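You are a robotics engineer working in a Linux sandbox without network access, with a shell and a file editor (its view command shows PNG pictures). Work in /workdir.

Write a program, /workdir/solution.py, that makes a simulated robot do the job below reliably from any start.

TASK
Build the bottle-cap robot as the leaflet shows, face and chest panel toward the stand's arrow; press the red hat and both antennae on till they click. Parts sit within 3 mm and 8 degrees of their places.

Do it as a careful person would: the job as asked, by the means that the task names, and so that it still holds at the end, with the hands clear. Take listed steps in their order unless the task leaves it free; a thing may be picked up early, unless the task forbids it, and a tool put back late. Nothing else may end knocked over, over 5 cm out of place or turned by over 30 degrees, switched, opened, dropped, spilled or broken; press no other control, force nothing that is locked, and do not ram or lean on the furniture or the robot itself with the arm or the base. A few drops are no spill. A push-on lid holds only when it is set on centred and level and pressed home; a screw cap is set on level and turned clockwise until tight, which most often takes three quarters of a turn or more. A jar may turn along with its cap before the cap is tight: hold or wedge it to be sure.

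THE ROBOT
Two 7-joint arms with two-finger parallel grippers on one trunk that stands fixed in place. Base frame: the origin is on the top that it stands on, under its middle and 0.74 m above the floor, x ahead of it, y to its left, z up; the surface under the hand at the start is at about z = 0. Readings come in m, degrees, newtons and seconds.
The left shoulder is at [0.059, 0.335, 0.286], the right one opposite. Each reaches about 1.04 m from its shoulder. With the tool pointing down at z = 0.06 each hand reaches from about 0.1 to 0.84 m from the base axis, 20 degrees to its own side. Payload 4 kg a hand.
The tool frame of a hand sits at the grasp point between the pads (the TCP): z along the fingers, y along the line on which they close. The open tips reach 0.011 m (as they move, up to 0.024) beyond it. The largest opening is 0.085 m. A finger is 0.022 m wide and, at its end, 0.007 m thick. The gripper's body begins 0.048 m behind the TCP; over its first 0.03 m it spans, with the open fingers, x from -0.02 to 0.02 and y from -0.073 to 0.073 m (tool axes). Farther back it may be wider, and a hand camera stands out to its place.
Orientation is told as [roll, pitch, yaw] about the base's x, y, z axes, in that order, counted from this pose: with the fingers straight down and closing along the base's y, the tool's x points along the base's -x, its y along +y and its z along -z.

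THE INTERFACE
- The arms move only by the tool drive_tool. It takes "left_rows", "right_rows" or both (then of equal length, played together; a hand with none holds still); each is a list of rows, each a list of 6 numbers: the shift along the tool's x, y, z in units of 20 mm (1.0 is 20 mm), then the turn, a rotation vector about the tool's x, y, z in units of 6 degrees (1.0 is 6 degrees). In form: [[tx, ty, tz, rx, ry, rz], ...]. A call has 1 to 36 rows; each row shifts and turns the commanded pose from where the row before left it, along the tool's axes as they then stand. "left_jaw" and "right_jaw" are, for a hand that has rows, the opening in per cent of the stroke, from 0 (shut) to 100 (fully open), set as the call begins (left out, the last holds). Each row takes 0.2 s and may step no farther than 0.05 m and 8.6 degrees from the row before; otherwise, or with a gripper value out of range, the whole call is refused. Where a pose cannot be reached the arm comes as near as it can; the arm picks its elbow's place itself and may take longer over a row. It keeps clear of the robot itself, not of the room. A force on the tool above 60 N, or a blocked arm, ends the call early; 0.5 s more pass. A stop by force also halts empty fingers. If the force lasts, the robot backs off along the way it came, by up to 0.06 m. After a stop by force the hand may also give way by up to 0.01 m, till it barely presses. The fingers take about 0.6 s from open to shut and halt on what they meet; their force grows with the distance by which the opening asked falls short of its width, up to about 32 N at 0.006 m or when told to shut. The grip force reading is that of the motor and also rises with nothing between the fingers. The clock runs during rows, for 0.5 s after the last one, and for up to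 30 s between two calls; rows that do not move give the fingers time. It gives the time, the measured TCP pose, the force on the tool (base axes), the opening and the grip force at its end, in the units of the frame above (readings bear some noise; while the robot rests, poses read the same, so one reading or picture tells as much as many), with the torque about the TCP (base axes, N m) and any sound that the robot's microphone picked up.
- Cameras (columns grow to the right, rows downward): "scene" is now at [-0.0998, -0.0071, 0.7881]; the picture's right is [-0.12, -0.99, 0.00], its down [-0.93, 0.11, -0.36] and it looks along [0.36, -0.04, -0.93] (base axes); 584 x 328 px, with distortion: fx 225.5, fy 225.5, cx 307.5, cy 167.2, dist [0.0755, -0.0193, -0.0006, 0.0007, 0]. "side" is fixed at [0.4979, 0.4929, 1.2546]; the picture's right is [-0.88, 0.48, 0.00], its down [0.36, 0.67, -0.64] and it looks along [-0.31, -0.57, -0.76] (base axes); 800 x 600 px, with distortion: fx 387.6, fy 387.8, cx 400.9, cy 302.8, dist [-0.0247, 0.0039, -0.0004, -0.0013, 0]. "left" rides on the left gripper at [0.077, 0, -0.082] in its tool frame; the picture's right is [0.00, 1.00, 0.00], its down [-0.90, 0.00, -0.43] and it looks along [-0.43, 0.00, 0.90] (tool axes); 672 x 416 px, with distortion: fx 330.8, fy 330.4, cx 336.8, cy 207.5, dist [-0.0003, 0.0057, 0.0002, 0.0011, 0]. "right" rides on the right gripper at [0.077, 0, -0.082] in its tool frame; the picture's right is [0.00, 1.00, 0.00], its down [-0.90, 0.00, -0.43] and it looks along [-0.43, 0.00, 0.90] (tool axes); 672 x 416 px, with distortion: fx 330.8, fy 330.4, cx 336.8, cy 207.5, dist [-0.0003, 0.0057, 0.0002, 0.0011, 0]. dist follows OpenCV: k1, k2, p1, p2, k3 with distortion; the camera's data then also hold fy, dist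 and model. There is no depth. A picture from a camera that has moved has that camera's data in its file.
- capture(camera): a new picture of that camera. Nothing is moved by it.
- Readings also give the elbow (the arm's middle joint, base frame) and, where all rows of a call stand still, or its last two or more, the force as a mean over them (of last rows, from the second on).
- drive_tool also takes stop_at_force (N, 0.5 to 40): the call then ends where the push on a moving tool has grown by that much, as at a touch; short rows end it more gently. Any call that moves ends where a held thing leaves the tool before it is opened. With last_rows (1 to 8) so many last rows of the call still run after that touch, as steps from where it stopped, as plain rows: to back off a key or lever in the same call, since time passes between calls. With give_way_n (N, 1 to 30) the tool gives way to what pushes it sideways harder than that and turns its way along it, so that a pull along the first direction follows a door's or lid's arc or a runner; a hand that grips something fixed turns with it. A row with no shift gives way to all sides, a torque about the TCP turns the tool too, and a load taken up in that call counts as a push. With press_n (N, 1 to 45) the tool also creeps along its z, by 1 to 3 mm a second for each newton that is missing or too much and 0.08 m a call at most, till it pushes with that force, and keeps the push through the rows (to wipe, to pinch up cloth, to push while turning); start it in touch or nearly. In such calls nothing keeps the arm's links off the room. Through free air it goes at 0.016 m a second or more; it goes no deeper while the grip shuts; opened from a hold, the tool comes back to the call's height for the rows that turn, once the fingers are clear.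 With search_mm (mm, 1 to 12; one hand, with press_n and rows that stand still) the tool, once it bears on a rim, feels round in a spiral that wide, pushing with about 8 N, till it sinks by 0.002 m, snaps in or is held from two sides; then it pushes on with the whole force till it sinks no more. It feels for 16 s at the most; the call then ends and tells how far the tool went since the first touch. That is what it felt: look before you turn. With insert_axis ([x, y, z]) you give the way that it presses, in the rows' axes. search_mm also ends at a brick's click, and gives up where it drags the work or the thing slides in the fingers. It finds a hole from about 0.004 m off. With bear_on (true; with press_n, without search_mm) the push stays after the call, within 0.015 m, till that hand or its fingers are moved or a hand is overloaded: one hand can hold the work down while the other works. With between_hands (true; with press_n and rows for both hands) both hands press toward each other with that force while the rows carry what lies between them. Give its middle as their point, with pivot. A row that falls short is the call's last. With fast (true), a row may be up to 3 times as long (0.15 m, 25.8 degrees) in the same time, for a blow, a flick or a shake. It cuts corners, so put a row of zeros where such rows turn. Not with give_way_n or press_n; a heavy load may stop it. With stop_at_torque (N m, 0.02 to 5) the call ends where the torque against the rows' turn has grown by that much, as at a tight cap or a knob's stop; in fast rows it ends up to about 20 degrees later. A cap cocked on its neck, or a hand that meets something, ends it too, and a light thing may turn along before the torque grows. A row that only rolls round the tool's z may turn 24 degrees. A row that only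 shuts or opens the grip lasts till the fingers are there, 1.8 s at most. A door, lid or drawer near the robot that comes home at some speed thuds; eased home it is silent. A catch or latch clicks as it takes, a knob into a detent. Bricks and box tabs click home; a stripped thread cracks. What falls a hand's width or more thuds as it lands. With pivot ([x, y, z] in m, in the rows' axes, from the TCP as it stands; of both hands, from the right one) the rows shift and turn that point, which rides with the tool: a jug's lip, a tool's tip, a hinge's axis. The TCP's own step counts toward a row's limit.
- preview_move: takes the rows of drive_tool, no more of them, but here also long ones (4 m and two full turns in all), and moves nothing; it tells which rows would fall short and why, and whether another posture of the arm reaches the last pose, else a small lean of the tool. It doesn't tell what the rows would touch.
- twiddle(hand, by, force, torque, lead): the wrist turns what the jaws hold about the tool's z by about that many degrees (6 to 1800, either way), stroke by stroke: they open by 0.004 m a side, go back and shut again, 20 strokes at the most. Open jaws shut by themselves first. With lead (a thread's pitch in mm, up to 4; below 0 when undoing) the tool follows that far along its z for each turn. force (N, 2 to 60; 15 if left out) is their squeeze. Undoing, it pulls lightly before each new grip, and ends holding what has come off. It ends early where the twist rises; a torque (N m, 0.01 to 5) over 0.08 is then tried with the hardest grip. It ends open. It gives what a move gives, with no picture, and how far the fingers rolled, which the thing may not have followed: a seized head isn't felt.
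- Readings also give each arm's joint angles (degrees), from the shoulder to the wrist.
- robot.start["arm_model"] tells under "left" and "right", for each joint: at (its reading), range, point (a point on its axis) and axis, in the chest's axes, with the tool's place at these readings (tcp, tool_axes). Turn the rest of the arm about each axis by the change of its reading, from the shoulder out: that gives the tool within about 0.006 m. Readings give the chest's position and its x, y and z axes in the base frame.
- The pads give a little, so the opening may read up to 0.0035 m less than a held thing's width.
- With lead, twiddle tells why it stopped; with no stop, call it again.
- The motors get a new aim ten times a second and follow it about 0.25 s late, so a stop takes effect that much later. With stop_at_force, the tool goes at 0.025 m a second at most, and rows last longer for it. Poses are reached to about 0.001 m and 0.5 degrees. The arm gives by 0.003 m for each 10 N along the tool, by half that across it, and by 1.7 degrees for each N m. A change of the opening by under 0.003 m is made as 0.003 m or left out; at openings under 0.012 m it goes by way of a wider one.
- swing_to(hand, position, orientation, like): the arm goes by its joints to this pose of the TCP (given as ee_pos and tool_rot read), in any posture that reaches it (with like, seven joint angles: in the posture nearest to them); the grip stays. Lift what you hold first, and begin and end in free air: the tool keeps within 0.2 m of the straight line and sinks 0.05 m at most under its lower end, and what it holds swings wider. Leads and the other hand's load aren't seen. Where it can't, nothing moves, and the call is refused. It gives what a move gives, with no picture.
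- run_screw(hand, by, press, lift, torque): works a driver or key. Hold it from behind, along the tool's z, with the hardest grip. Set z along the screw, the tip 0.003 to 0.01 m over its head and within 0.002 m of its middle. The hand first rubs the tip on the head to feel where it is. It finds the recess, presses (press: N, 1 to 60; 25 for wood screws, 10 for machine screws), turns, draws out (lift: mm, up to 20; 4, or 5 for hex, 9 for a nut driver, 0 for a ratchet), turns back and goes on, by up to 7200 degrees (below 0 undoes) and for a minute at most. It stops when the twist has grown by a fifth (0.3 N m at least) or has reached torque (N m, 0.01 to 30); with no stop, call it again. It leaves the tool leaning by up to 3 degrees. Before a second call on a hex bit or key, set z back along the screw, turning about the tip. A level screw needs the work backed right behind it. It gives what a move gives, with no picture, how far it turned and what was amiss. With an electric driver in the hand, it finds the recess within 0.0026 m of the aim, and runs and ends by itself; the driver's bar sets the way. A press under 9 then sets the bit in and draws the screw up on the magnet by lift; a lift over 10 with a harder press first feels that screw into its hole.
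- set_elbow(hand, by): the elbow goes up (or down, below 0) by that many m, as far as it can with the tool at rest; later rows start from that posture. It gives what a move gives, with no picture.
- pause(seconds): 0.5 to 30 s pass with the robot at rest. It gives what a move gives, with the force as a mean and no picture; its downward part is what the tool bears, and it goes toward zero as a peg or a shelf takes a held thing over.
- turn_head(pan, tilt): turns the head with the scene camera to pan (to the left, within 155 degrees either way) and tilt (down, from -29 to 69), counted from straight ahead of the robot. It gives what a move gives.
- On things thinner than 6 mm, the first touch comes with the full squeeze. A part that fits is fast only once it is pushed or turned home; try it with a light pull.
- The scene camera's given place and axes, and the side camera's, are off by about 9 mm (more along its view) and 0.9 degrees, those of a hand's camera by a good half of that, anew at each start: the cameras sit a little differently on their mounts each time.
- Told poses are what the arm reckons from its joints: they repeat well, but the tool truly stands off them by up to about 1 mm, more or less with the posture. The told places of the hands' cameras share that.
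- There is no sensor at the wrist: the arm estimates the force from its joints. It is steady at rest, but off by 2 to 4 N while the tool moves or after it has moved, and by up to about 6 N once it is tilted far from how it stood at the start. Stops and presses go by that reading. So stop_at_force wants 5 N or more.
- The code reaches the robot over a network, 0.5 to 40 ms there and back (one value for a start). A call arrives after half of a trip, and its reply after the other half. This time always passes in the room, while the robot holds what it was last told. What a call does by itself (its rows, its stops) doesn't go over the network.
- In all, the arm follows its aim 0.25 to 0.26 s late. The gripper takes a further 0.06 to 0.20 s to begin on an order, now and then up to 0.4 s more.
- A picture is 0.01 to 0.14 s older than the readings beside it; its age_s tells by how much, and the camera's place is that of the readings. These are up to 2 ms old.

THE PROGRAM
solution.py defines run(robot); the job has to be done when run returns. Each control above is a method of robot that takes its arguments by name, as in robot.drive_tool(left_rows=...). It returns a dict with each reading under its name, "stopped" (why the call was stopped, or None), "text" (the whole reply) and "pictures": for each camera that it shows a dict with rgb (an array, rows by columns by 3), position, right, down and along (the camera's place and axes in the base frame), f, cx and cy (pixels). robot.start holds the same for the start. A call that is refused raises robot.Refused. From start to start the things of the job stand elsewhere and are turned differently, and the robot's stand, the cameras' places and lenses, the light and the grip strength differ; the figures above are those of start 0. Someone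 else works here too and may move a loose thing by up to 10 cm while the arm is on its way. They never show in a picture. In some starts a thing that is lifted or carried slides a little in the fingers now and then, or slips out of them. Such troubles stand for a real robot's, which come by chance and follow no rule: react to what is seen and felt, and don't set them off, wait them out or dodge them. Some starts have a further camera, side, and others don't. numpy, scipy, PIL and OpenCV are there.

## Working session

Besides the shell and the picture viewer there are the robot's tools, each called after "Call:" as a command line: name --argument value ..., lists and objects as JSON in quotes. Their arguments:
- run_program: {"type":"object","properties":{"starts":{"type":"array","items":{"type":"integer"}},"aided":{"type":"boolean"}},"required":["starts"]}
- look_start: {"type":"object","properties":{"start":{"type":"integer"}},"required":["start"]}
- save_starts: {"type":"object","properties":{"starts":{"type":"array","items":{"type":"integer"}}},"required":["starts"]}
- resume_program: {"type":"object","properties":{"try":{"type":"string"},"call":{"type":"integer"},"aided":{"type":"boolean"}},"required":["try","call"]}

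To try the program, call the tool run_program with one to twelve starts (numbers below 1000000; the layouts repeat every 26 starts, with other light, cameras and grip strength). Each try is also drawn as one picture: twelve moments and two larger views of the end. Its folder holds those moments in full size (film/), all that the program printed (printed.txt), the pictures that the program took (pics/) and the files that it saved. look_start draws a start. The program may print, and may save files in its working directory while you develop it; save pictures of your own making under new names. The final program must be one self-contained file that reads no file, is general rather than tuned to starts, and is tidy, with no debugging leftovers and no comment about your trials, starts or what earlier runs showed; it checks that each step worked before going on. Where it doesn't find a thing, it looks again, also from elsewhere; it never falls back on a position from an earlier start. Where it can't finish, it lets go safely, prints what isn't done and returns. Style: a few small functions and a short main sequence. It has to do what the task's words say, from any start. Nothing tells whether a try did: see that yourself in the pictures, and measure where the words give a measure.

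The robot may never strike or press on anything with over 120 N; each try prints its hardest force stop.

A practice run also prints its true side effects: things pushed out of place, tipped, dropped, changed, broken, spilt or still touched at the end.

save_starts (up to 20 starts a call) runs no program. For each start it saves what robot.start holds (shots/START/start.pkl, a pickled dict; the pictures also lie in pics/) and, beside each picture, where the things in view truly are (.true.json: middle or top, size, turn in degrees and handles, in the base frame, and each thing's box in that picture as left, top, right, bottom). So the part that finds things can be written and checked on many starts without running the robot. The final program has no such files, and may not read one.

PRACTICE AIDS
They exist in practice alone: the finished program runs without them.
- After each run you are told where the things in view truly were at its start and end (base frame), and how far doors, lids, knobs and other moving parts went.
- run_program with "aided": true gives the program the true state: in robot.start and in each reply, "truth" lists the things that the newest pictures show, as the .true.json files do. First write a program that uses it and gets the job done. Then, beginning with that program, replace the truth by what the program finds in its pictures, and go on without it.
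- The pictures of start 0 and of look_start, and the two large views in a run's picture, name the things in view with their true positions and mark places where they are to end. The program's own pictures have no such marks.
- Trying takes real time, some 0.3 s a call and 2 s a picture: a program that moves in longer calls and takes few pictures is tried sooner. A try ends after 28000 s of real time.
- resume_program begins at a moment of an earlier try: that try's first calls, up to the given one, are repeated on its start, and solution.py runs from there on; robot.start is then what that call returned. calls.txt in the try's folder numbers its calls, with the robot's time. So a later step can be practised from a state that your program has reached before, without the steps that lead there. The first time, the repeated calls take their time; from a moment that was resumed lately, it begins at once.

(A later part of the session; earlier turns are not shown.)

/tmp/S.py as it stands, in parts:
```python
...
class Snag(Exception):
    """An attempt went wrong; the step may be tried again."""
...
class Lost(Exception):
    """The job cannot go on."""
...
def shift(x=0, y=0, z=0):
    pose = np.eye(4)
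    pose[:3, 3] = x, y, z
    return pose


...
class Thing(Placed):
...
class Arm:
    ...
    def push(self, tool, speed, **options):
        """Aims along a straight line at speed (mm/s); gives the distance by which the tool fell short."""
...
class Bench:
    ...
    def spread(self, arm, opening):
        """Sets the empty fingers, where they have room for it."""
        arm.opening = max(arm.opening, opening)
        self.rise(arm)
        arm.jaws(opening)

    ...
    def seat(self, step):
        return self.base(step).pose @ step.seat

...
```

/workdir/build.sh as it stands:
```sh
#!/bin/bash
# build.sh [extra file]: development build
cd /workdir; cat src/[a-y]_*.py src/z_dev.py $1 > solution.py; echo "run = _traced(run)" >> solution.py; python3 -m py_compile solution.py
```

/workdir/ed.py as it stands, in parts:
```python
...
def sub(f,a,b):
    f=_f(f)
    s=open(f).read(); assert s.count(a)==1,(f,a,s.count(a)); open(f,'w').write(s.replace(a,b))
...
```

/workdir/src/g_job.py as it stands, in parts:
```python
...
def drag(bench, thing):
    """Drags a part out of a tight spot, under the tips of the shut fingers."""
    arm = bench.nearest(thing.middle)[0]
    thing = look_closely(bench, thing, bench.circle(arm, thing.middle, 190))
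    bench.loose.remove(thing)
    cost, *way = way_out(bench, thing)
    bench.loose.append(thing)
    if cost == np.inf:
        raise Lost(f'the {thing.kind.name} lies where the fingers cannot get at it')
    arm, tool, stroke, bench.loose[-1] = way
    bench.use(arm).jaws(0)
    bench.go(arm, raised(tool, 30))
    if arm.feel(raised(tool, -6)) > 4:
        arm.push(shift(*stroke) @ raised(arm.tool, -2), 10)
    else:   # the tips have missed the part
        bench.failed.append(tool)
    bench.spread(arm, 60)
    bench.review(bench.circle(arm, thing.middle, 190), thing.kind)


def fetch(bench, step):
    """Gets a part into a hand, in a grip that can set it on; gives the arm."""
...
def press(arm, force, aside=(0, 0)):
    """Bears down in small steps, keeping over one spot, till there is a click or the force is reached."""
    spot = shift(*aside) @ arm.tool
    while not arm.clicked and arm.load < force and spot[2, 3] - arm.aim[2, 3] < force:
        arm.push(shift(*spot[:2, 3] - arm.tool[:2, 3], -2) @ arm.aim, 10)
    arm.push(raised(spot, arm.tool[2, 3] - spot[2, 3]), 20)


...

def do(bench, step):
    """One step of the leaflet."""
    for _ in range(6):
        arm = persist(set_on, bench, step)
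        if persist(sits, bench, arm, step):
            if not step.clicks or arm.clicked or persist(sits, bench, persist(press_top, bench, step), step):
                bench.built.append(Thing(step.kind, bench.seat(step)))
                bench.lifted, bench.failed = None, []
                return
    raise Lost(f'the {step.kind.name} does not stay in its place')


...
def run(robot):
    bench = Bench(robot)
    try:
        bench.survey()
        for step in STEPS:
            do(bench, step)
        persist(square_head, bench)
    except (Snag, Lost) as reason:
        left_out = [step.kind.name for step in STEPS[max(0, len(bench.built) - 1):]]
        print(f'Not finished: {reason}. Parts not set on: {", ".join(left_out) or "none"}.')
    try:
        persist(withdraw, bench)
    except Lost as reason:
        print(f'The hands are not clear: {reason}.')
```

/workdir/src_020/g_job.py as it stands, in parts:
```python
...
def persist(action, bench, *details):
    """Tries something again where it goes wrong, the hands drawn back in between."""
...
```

```bash
cd /workdir && cat src/c_vision.py src/f_plan.py
```

```text
# ---------------------------------------------------------------- seeing

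HUES = {'red': (0, 12, 0.5), 'orange': (25, 10, 0.55), 'yellow': (46, 8, 0.6), 'green': (125, 28, 0.3),
        'blue': (221, 14, 0.45), 'purple': (277, 20, 0.33), 'wood': (34, 14, 0.22)}   # hue, its spread, least saturation
Edges = namedtuple('Edges', 'points found normal offset weight size')


def colour_cast(rgb):
    """The colour of the bright, dull surfaces in a picture, at unit brightness."""
    smooth = cv2.blur(rgb.astype(np.float32), (5, 5))
    _, saturation, value = cv2.split(cv2.cvtColor(smooth, cv2.COLOR_RGB2HSV))
    bright = (value >= np.percentile(value, 45)) & (value <= max(245, np.percentile(value, 55)))
    white = np.median(smooth[bright & (saturation <= np.median(saturation[bright]))], axis=0)
    return white / white.max()


def colour_maps(rgb):
    """For each colour, how much each pixel looks like it, from 0 to 255."""
    hue, saturation, value = cv2.split(cv2.cvtColor(np.maximum(cv2.GaussianBlur(rgb, (0, 0), 0.7), 0.004), cv2.COLOR_RGB2HSV))
    maps = {colour: ramp(abs((hue - middle + 180) % 360 - 180), spread + 6, spread - 2) * ramp(saturation, least - 0.12, least + 0.03)
            for colour, (middle, spread, least) in HUES.items()}
    maps['white'] = ramp(saturation, 0.28, 0.12) * ramp(value, 0.25, 0.45)
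    maps['black'] = ramp(value, 0.6, 0.35) * ramp(saturation * value / (value + 0.05), 0.38, 0.22)
    maps['spot'] = ramp(value / cv2.dilate(value * maps['white'] + 0.01, np.ones((25, 25))), 0.7, 0.5)
    maps['hole'] = np.full_like(value, 0.5)
    return {colour: cv2.convertScaleAbs(like, alpha=255) for colour, like in maps.items()}


def sample(image, pixels):
    pixels = pixels.astype(np.float32)
    return cv2.remap(image, pixels[..., 0], pixels[..., 1], cv2.INTER_LINEAR, borderMode=cv2.BORDER_CONSTANT)


class Shot:
    """A picture of a hand camera, free of distortion and colour cast."""

    def __init__(self, picture, arm):
        self.arm, self.tool = arm, arm.tool
        self.focal, self.centre = np.array([picture['f'], picture['fy']]), np.array([picture['cx'], picture['cy']])
        lens = np.array([[picture['f'], 0, picture['cx']], [0, picture['fy'], picture['cy']], [0, 0, 1]])
        self.size = picture['rgb'].shape[1::-1]
        grid = cv2.initUndistortRectifyMap(lens, np.array(picture['dist'], float), None, lens, self.size, cv2.CV_32FC1)
        rgb = cv2.remap(picture['rgb'].astype(np.float32), *grid, cv2.INTER_CUBIC, borderMode=cv2.BORDER_REPLICATE)
        rgb /= np.median(arm.casts, axis=0).astype(np.float32)
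        self.rgb = rgb / np.float32(np.percentile(rgb.max(2), 75))
        self.maps = colour_maps(self.rgb)
        self.hand = [Placed(fingers(round(arm.opening)), arm.tool), *arm.burden(arm.tool)]

    @property
    def camera(self):
        return self.tool @ self.arm.mount

    def in_hand(self):
        """The same picture, with the tool's frame for the world's."""
        shot = copy.copy(self)
        shot.tool, shot.hand = np.eye(4), [Placed(self.hand[0].shape, np.eye(4))]
        return shot

    def pixels(self, points, camera=None):
        seen = apply(inv(self.camera if camera is None else camera), points)
        return seen[..., :2] / np.maximum(seen[..., 2:], 1) * self.focal + self.centre

    def shows(self, points, others):
        """Which points lie in the picture, hidden neither by the hand nor by the other things."""
        pixels, eye = self.pixels(points), self.camera[:3, 3]
        free = ((pixels > 3) & (pixels < np.subtract(self.size, 4))).all(1)
        rays = unit(points - eye)
        for thing, grow in [(part, 1.5) for part in self.hand] + [(other, 0.5) for other in others]:
            middle = thing.middle - eye
            near = free & (middle @ middle - (rays @ middle) ** 2 < (thing.shape.radius + grow) ** 2)
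            if near.any():
                free[near] = ~thing.shape.hides(apply(thing.back, eye), apply(thing.back, points[near]), grow)
        return free


def expect(shape, pose, shot, others):
    """The outline that a picture should show: its samples, their pixels, outward normals and lengths."""
    index, rim = shape.outline(apply(inv(pose), shot.camera[:3, 3]))
    shown = shot.shows(apply(pose, shape.points[index]), others)
    index, rim = index[shown], rim[shown]
    at, ahead, out = (shot.pixels(apply(pose, shape.points[index] + 0.1 * way))
                      for way in (0, shape.along[index], unit(shape.face_a[index] + shape.face_b[index])))
    normal = unit(ahead - at)[:, ::-1] * (1, -1)
    normal *= np.where(((out - at) * normal).sum(1, keepdims=True) < 0, -1, 1)
    size = np.minimum(norm(ahead - at, axis=1) * shape.length[index, 0] * 10 / 3, 2.5) * np.where(rim, 1, 0.4)
    return index, rim, at, normal, size


def colour_match(colours, shot, pixels):
    """How much each row of pixels looks like that row's colour."""
    like = np.zeros(pixels.shape[:2])
    for colour in set(colours):
        like[colours == colour] = sample(shot.maps[colour], pixels[colours == colour])
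    return like / 255


def find_edges(shape, pose, shot, reach, others):
    """Looks across the expected outline, up to reach pixels, for the picture's edges."""
    index, rim, at, normal, size = expect(shape, pose, shot, others)
    if len(index) < 4:
        return None
    steps = np.arange(-reach - 2, reach + 2.1, 0.5)
    lines = at[:, None] + steps[:, None] * normal[:, None]
    profile = sum(sample(shot.rgb, lines + k * normal[:, None, ::-1] * (1, -1)) for k in (-1, 0, 1)) / 3
    slope = norm(profile[:, 5:-3] - profile[:, 3:-5], axis=2)
    like = colour_match(shape.colour[index], shot, lines)
    fitting = (0.15 + like[:, :-8]) * np.where(rim[:, None], 1.25 - like[:, 8:], 0.25 + like[:, 8:])
    peak = np.pad((slope[:, 1:-1] >= slope[:, :-2]) & (slope[:, 1:-1] > slope[:, 2:]), ((0, 0), (1, 1)))
    merit = np.sqrt(slope) * fitting * peak * np.exp(-0.8 * (steps[4:-4] / reach) ** 2)
    rows, best = np.arange(len(index)), np.clip(merit.argmax(1), 1, merit.shape[1] - 2)
    before, top, after = (slope[rows, best + k] for k in (-1, 0, 1))
    offset = steps[4:-4][best] + 0.25 * np.clip((before - after) / np.minimum(before - 2 * top + after, -1e-9), -2, 2)
    weight = ramp(top, 0.015, 0.07) * ramp(fitting[rows, best], 0.1, 0.55) * peak[rows, best]
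    return Edges(shape.points[index], at + offset[:, None] * normal, normal, offset, weight, size)


def misses(edges, pixels, reach):
    """Weighted distances of the pixels from the edges that were found."""
    trust = edges.weight * edges.size / (1 + (3 * edges.offset / reach) ** 2)
    return ((pixels - edges.found) * edges.normal).sum(1) * np.sqrt(trust)


def improve(misfit, guess):
    """One Gauss-Newton step."""
    now = misfit(guess)
    slopes = np.array([misfit(guess + step) - now for step in np.eye(len(guess)) * 1e-4]).T / 1e-4
    return guess - np.linalg.lstsq(slopes, now, rcond=None)[0]


def fit(shape, pose, shots, doubt, others=(), reaches=(8, 6, 4, 3, 2, 2)):
    """Moves a pose onto the pictures.

    doubt tells how far it may be off along and about the world's axes: six numbers, or a row of six for each way.
    """
    middle, ways = shift(*apply(pose, shape.middle)), np.diag(doubt) if np.ndim(doubt) == 1 else doubt
    rest, change = inv(middle) @ pose, np.zeros(len(ways))
    for reach in reaches:
        found = [(shot, find_edges(shape, pose, shot, reach, others)) for shot in shots]

        def misfit(x):
            trial = middle @ twist(x @ ways) @ rest
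            return np.concatenate([x, *[misses(e, shot.pixels(apply(trial, e.points)), reach) for shot, e in found if e]])
        change = improve(misfit, change)
        pose = middle @ twist(change @ ways) @ rest
    return pose


def support(shape, pose, shots, others=()):
    """For each picture, the lengths of outline that it bears out, give or take a pixel or two, and that it should show."""
    lengths = np.zeros((len(shots), 2))
    for row, edges in zip(lengths, (find_edges(shape, pose, shot, 4, others) for shot in shots)):
        if edges:
            pull = edges.normal.T * edges.weight * edges.size * np.exp(-(edges.offset / 3) ** 2)
            rest = edges.offset - edges.normal @ np.linalg.solve(pull @ edges.normal + 2 * np.eye(2), pull @ edges.offset)
            row[:] = edges.size @ (edges.weight * np.exp(-(rest / 1.5) ** 2)), edges.size.sum()
    return lengths


def evidence(lengths):
    borne, due = lengths.sum(0)
    return (borne - 0.4 * due) / np.sqrt(due + 10)


def confirmed(lengths, times=1):
    return ((lengths[:, 0] > 0.45 * lengths[:, 1]) & (lengths[:, 0] > 6)).sum() >= times and evidence(lengths) > 0


def best_fit(shape, starts, shots, doubt, others):
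    """Of the fits from several starts, the one that the pictures bear out best: its support and its pose."""
    poses = [fit(shape, start, shots, np.array(doubt), others, (12, 8, 5, 3, 2, 2)) for start in starts]
    return max(((support(shape, pose, shots, others), pose) for pose in poses), key=lambda pair: evidence(pair[0]))


def doubt_at_rest(pose):
    """A thing that stands on the table is level; one that lies may lean on something."""
    return np.array([10, 10, 3, 0.3, 0.3, 15] if abs(pose[2, 2]) > 0.99 else [10, 10, 5, 12, 12, 20])


def patches(shot, colour, height, least, most, others):
    """Middles of the patches of a colour that have the right area if they lie at that height."""
    _, _, stats, middles = cv2.connectedComponentsWithStats(shot.maps[colour] // 128)
    rays = np.c_[(middles[1:] - shot.centre) / shot.focal, np.ones(len(middles) - 1)] @ shot.camera[:3, :3].T
    depths = (height - shot.camera[2, 3]) / np.minimum(rays[:, 2], -1e-6)
    points = shot.camera[:3, 3] + depths[:, None] * rays
    areas = stats[1:, 4] * depths ** 2 / shot.focal.prod() / norm(rays, axis=1)
    points = points[(least < areas) & (areas < most) & (abs(points[:, :2] - (240, 0)) < (320, 800)).all(1)]
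    return points[shot.shows(points, others)]


def likeness(shape, pose, shot, slips):
    """How sharply the colours end at the outline, with the pose shifted by each of the slips."""
    index, rim, at, normal, size = expect(shape, pose, shot, ())
    middle = apply(pose, shape.middle)
    at = at[:, None] + shot.pixels(middle + slips) - shot.pixels(middle)
    across = normal[:, None] * shot.focal[0] * shape.radius / norm(middle - shot.camera[:3, 3])
    contrast = sum(side * colour_match(shape.colour[index], shot, at - side * depth * across)
                   for depth, side in product((0.04, 0.1), (1, -1)))
    return (size * rim) @ contrast


def guesses(kind, rests, shot, others):
    """Rough poses of a kind of thing that a picture suggests."""
    steps = np.linspace(-1, 1, 3 if kind.round else 9) * (0.08 if kind.round else 0.25) * kind.shape.radius
    slips = np.array(list(product(steps, steps, [0])))
    for (colour, seed, least, most), rest in product(kind.seeds, rests):
        seed = apply(rest, seed)
        yaws = [0] if kind.round and abs(rest[2, 2]) > 0.99 else range(0, 360, 15 if kind.round else 8)
        for x, y, _ in patches(shot, colour, seed[2] + 2, least, most, others):
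            poses = [shift(x, y) @ turn('z', yaw) @ shift(-seed[0], -seed[1], 2) @ rest for yaw in yaws]
            scores = np.array([likeness(kind.shape, pose, shot, slips) for pose in poses])
            which, slip = np.unravel_index(scores.argmax(), scores.shape)
            best = shift(*slips[slip]) @ poses[which]
            yield best
            if not kind.round:
                yield shift(*2 * apply(best, kind.shape.middle)[:2]) @ turn('z', 180) @ best


def pattern(pose, shots, others):
    """Above 0 if the front of the body or head at this pose is patterned, below 0 if it is plain."""
    points, total = apply(pose, FRONT), 0
    for shot in shots:
        sight = apply(inv(pose), shot.camera[:3, 3]) - FRONT.mean((0, 1))
        if sight[1] < 0 and shot.shows(points.reshape(-1, 3), others).mean() > 0.95:
            shades = np.log(abs(sample(shot.rgb, shot.pixels(points))[..., 0]) + 0.02)
            total += -sight[1] ** 3 / norm(sight) ** 7 * (min(abs(np.diff(shades)).mean(), 0.1) - 0.05)
    return total


def face_first(thing, shots, others):
    """The body or head, turned so that the side with the pattern is its front."""
    if thing.kind.round:
        return thing
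    return Thing(thing.kind, max((thing.pose, thing.pose @ turn('z', 180)), key=lambda pose: pattern(pose, shots, others)))


def alike(a, b):
    axes = [2] if a.kind.round else [1, 2]
    return norm(a.middle - b.middle) < 6 and norm(a.pose[:3, axes] - b.pose[:3, axes], axis=0).max() < 0.25


def detect(kind, shots, others=(), times=2, rests=None):
    """Things of a kind that at least so many pictures show, each with its evidence."""
    found, tried, plain = [], [], []
    for shot in shots:
        for pose in guesses(kind, rests or kind.rests, shot, [*others, *plain]):
            guess = Thing(kind, fit(kind.shape, pose, [shot], doubt_at_rest(pose), others, (12, 8, 5, 3)))
            if confirmed(support(kind.shape, guess.pose, [shot], others)) and not any(alike(guess, thing) for thing in tried):
                thing = Thing(kind, fit(kind.shape, guess.pose, shots, doubt_at_rest(pose), others))
                lengths = support(kind.shape, thing.pose, shots, others)
                tried.append(thing)
                if confirmed(lengths, times) and abs(thing.pose[2, 2] - pose[2, 2]) < 0.5:
                    found.append((evidence(lengths), thing))
                    if lengths[:, 0].sum() > 0.62 * lengths[:, 1].sum():
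                        plain.append(thing)
    return sorted(found, key=lambda pair: -pair[0])


def calibrate(arm, sightings):
    """Finds how the camera really sits on the hand, from (picture, pose of the stand in it) pairs."""
    stand, mount = sightings[-1][1], arm.mount
    found = [(shot, find_edges(STAND.shape, pose, shot, 2, ())) for shot, pose in sightings]
    doubt = np.array([10, 10, 10, 1, 1, 1] + [30, 30, 1e3, 0.1, 0.1, 10] + [0.4] * 3 * len(found))

    def misfit(x):
        pose = stand @ twist(x[6:12])
        views = [misses(e, shot.pixels(apply(pose, e.points), shift(*sway) @ shot.tool @ mount @ twist(x[:6])), 2)
                 for (shot, e), sway in zip(found, x[12:].reshape(-1, 3))]
        return np.concatenate([x / doubt, pose[2, :2] / 0.002, [pose[2, 3] / 0.1], *views])
    change = np.zeros(len(doubt))
    for _ in range(4):
        change = improve(misfit, change)
    arm.mount = mount @ twist(change[:6])
    return stand @ twist(change[6:12])


# ---------------------------------------------------------------- choosing grips

Hold = namedtuple('Hold', 'cost tool opening')
Plan = namedtuple('Plan', 'cost thing arm grip take put')
NO_HOLD, NO_PLAN = Hold(np.inf, None, None), Plan(np.inf, *[None] * 5)
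FAIR_COST = 9


def by_cost(options):
    return sorted(options, key=lambda option: option[0])


def spins(kind, pose):
    """(cost, pose) pairs for the turns of a part about its axis that leave it the same."""
    if not kind.round:
        return [(0, pose)]
    if abs(pose[2, 2]) > 0.9:
        return [(0, pose @ turn('z', angle)) for angle in range(0, 360, 15)]
    down = np.degrees(np.arctan2(-pose[2, 1], -pose[2, 0]))
    return [(abs(angle) / 15, pose @ turn('z', down + angle)) for angle in range(-45, 46, 15)]


def best_hold(bench, arm, grip, places, floor, but=None, limit=np.inf):
    """The best way to have a grip on a part at one of the (cost, pose) places, coming from above."""
    options, obstacles = [], bench.obstacles(arm, but)
    for cost, pose in places:
        tool = pose @ grip.pose
        if cost < limit and tool[2, 2] < 0.1 and bottom(hand(tool, grip.width)) > floor + 0.3:
            cost += max(arm.strain(raised(tool, lift)) for lift in (0, 40, 90))
            failures = sum(norm(tool[:3, 3] - t[:3, 3]) < 20 and norm(between(tool, t)) < 20 for t in bench.failed)
            cost += poor_view(tool) + (2 * failures if failures < 4 else np.inf)
            options += [Hold(cost + extra, tool, grip.width + slack) for slack, extra in ((14, 0), (8, 0.7), (4, 2))]
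    best = NO_HOLD
    for option in by_cost(options):
        if option.cost >= min(best.cost, limit):
            break
        room = clearance(hand(option.tool, option.opening) + hand(option.tool, grip.width)[:1], obstacles, 6, 0.5)
        forearms = (arm.bulk(arm.solve(raised(option.tool, lift)), 0)[3] for lift in (0, 90))
        if room > 0.5 and clearance(forearms, obstacles, 16, 15) > 15:
            best = by_cost([best, option._replace(cost=option.cost + (6 - room) ** 2 / 10)])[0]
    return best


def best_arm(bench, options, places, but=None):
    """The arm that best has one of the grips at one of the places, and its hold."""
    holds = [(best_hold(bench, arm, grip, [(cost + grip.cost, pose) for cost, pose in places], 0, but), arm)
             for arm, grip in product(bench.arms, options)]
    hold, arm = min(holds, key=lambda pair: pair[0].cost)
    if hold.cost == np.inf:
        raise Lost('neither hand can get at the head')
    return arm, hold


def takes(bench, thing, grips, limit=np.inf):
    """The ways to take a part, as plans that still lack its setting down."""
    plans = []
    for grip, arm in product(grips, bench.arms):
        cost = grip.cost + norm(thing.middle - arm.shoulder) / 300
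        take = best_hold(bench, arm, grip, spins(thing.kind, thing.pose), thing.low[2], thing, limit - cost)
        if take.cost < np.inf:
            plans.append(Plan(cost + take.cost, thing, arm, grip, take, None))
    return plans


def best_plan(bench, plans, places):
    """The best of the plans, completed by setting the part at one of the places."""
    best = NO_PLAN
    for plan in by_cost(plans):
        if plan.cost < best.cost:
            put = best_hold(bench, plan.arm, plan.grip, places, TRAY_FLOOR, plan.thing, best.cost - plan.cost)
            best = by_cost([best, plan._replace(cost=plan.cost + put.cost, put=put)])[0]
    return best


def seats(step, seat):
    return [(drop / 10, pose) for drop in step.drops for _, pose in spins(step.kind, raised(seat, drop))]


def clear_spots(bench, thing, rests):
    """The part, laid at free places on the two trays in all directions."""
    places = [bench.scenery[0].pose @ shift(x, y) for y, x in product((20, 50), (-40, 30, -100, 100))]
    places += [shift(*bench.cap_tray + (0, y)) for y in (0, -40)]
    for place, laid, yaw in product(places, [Placed(thing.shape, rest) for rest in rests], range(0, 360, 45)):
        there = Thing(thing.kind, place @ turn('z', yaw) @ shift(*-laid.middle[:2], TRAY_FLOOR - laid.low[2]) @ laid.pose)
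        if clearance([there], bench.things(thing)) > 15:
            yield there


def best_stop(bench, plans, stops, grips, places):
    """The best of the plans to lay a part down at one of the stops; its cost includes going on from there to the places."""
    best = NO_PLAN
    for there in stops:
        plan = best_plan(bench, plans, spins(there.kind, raised(there.pose, 1)))
        if plan.cost < np.inf:
            after = best_plan(bench, takes(bench, there, grips, 8), places).cost
            best = by_cost([best, plan._replace(cost=min(after, 12) + plan.cost / 2 + 1)])[0]
            if best.cost < FAIR_COST:
                break
    return best


def way_round(bench, thing, places):
    """A plan to lay a part down where it can be taken well, or at least where it can be stood up."""
    kind, stops = thing.kind, list(clear_spots(bench, thing, thing.kind.rests[:thing.kind.steady]))
    plans = by_cost(takes(bench, thing, [*kind.grips, *kind.rescues]))[:8]
    best = best_stop(bench, plans, stops, kind.grips, places)
    if best.cost < np.inf:
        return best
    upright = [(0, raised(there.pose, 1)) for there in stops]
    return best_stop(bench, plans, clear_spots(bench, thing, kind.falls), kind.rescues, upright)


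def way_out(bench, thing):
    """How to drag a part to where it can be taken: (cost, arm, first tool pose, stroke, the part afterwards).

    Rolling is surer than sliding. A rolling part goes half as far as the fingertips, and has to stay under them.
    """
    kind, others, best = thing.kind, bench.things(), (np.inf,)
    top, axis = thing.skin[thing.skin[:, 2] > thing.high[2] - 1], unit(thing.pose[:3, 2] * (1, 1, 0))
    top[:, 2], snug = thing.high[2], min(clearance([thing], others), 0)
    spots = [(0, top.mean(0)), (3, top[np.argmin(top @ axis)] + 3 * axis), (3, top[np.argmax(top @ axis)] - 3 * axis)]
    for length, bearing in product((5, 10, 17), np.arange(0, 360, 30) + np.degrees(np.arctan2(axis[1], axis[0]))):
        way = apply(turn('z', bearing), (length, 0, 0))
        path = [Thing(kind, shift(*way * part) @ thing.pose) for part in (0.3, 0.6, 1)]
        rolled = (way - axis * (way @ axis)) * (kind.round and abs(thing.pose[2, 2]) < 0.9)
        if clearance(path, others) < snug - 0.5:
            continue
        costs = [plan.cost for plan in takes(bench, path[-1], [*kind.grips, *kind.rescues], 9)]
        after = min(costs, default=20 - clearance(path[-1:], others, 10))
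        for (off_centre, spot), arm, grip in product(spots, bench.arms, POKES):
            first = shift(*spot + rolled * (9 / length - 1)) @ turn('z', bearing)
            holds = [best_hold(bench, arm, grip, [(0, shift(*(way + rolled) * part) @ first)], 0) for part in (0, 0.5, 1)]
            cost = after + off_centre + grip.cost + max(hold.cost for hold in holds) / 2 + 8 * norm(way - rolled) / length
            best = by_cost([best, (cost, arm, holds[0].tool, way + rolled, path[-1])])[0]
    return best
```

```bash
cd /workdir && cp -r src src_032 && python3 - <<'EOF'
from ed import sub
f='src/g_job.py'
sub(f,'''    """Bears down in small steps, keeping over one spot, till there is a click or the force is reached."""
    spot = shift(*aside) @ arm.tool
    while not arm.clicked and arm.load < force and spot[2, 3] - arm.aim[2, 3] < force:
        arm.push(shift(*spot[:2, 3] - arm.tool[:2, 3], -2) @ arm.aim, 10)
''','''    """Bears down in small steps, keeping over one spot, till there is a click, the force is reached or nothing resists."""
    spot = shift(*aside) @ arm.tool
    for _ in range(force // 2 + 1):
        if arm.clicked or arm.load >= force or spot[2, 3] - arm.tool[2, 3] > 9:
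            break
        arm.push(shift(*spot[:2, 3] - arm.tool[:2, 3], -2) @ arm.aim, 10)
''')
sub(f,'''    bench.spread(arm, 60)
    if not arm.clicked:
        raise Snag(f'the {step.kind.name} does not click')
    return arm
''','''    bench.spread(arm, 60)
    return arm
''')
sub(f,'''def do(bench, step):
    """One step of the leaflet."""
    for _ in range(6):
        arm = persist(set_on, bench, step)
        if persist(sits, bench, arm, step):
            if not step.clicks or arm.clicked or persist(sits, bench, persist(press_top, bench, step), step):
                bench.built.append(Thing(step.kind, bench.seat(step)))
                bench.lifted, bench.failed = None, []
                return
    raise Lost(f'the {step.kind.name} does not stay in its place')
''','''def is_home(bench, arm, step):
    """Whether a part that has been set on sits in its place, after pressing it till it clicks if it has to."""
    for _ in range(10):
        if not persist(sits, bench, arm, step):
            return False
        if arm.clicked or not step.clicks:
            return True
        arm = persist(press_top, bench, step)
    raise Lost(f'the {step.kind.name} does not click')


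def do(bench, step):
    """One step of the leaflet."""
    for _ in range(6):
        if is_home(bench, persist(set_on, bench, step), step):
            bench.built.append(Thing(step.kind, bench.seat(step)))
            bench.lifted, bench.failed = None, []
            return
    raise Lost(f'the {step.kind.name} does not stay in its place')
''')
sub(f,'''    except (Snag, Lost) as reason:
        left_out''','''    except (Snag, Lost, robot.Refused) as reason:
        left_out''')
EOF
diff -r src_032 src; cat ed.py; grep -h "pressed" runs/029_*/log.txt | wc -l; grep -n -B14 "pressed" runs/030_*/log.txt | tail -40 | cut -c1-130
```

```text
diff -r src_032/g_job.py src/g_job.py
189c189
<     """Bears down in small steps, keeping over one spot, till there is a click or the force is reached."""
---
>     """Bears down in small steps, keeping over one spot, till there is a click, the force is reached or nothing resists."""
191c191,193
<     while not arm.clicked and arm.load < force and spot[2, 3] - arm.aim[2, 3] < force:
---
>     for _ in range(force // 2 + 1):
>         if arm.clicked or arm.load >= force or spot[2, 3] - arm.tool[2, 3] > 9:
>             break
208,209d209
<     if not arm.clicked:
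<         raise Snag(f'the {step.kind.name} does not click')
257a258,268
> def is_home(bench, arm, step):
>     """Whether a part that has been set on sits in its place, after pressing it till it clicks if it has to."""
>     for _ in range(10):
>         if not persist(sits, bench, arm, step):
>             return False
>         if arm.clicked or not step.clicks:
>             return True
>         arm = persist(press_top, bench, step)
>     raise Lost(f'the {step.kind.name} does not click')
> 
> 
261,266c272,275
<         arm = persist(set_on, bench, step)
<         if persist(sits, bench, arm, step):
<             if not step.clicks or arm.clicked or persist(sits, bench, persist(press_top, bench, step), step):
<                 bench.built.append(Thing(step.kind, bench.seat(step)))
<                 bench.lifted, bench.failed = None, []
<                 return
---
>         if is_home(bench, persist(set_on, bench, step), step):
>             bench.built.append(Thing(step.kind, bench.seat(step)))
>             bench.lifted, bench.failed = None, []
>             return
306c315
<     except (Snag, Lost) as reason:
---
>     except (Snag, Lost, robot.Refused) as reason:
def _f(f): return f if '/' in f else '/workdir/src/'+f+('' if f.endswith('.py') else '.py')
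def sub(f,a,b):
    f=_f(f)
    s=open(f).read(); assert s.count(a)==1,(f,a,s.count(a)); open(f,'w').write(s.replace(a,b))
def span(f,a,z,b):
    """replace from a up to (not including) z"""
    f=_f(f)
    s=open(f).read(); assert s.count(a)==1,(f,a,s.count(a)); i=s.index(a); j=s.index(z,i+1) if z else len(s); open(f,'w').write(s[:i]+b+s[j:])
67
4-[14 1022s #0]   push short 5.4 [ 0.1 -1.   5.3] z 252.5 load 9.2 open 0.0
5-[15 1023s #0]     drive_tool ['heard: snap'] None
6-[15 1023s #0]   push short 6.4 [ 0.3 -0.3  6.4] z 251.6 load 10.6 open 0.0
7-Traceback (most recent call last):
8-  File "solution.py", line 1746, in run
9-    try: job(spy)
10-         ~~~^^^^^
11-  File "solution.py", line 1764, in run
12-    _run(robot)
13-    ~~~~^^^^^^^
14-  File "solution.py", line 1768, in _run
15-    press_top(b, STEPS[14 - 1])
16-    ~~~~~~~~~^^^^^^^^^^^^^^^^^^
17-  File "solution.py", line 1558, in press_top
18:    press(arm, 50, 1.3 * outward)   # the head tips a little toward the side that is pressed
```

```bash
cd /workdir && tail -8 runs/030_*/log.txt | cut -c1-160; ./build.sh && rm -rf src_033 && cp -r src src_033 && wc -l solution.py && awk 'length>135' src/[a-y]_*.py | wc -l
```

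```text
    press(arm, 50, 1.3 * outward)   # the head tips a little toward the side that is pressed
    ~~~~~^^^^^^^^^^^^^^^^^^^^^^^^
  File "solution.py", line 1686, in new
    if after: after(r, *a, **k)
              ~~~~~^^^^^^^^^^^^
TypeError: <lambda>() takes 3 positional arguments but 4 were given

[16 1024s #0] END cpu 0 pictures 0
1760 solution.py
0
```

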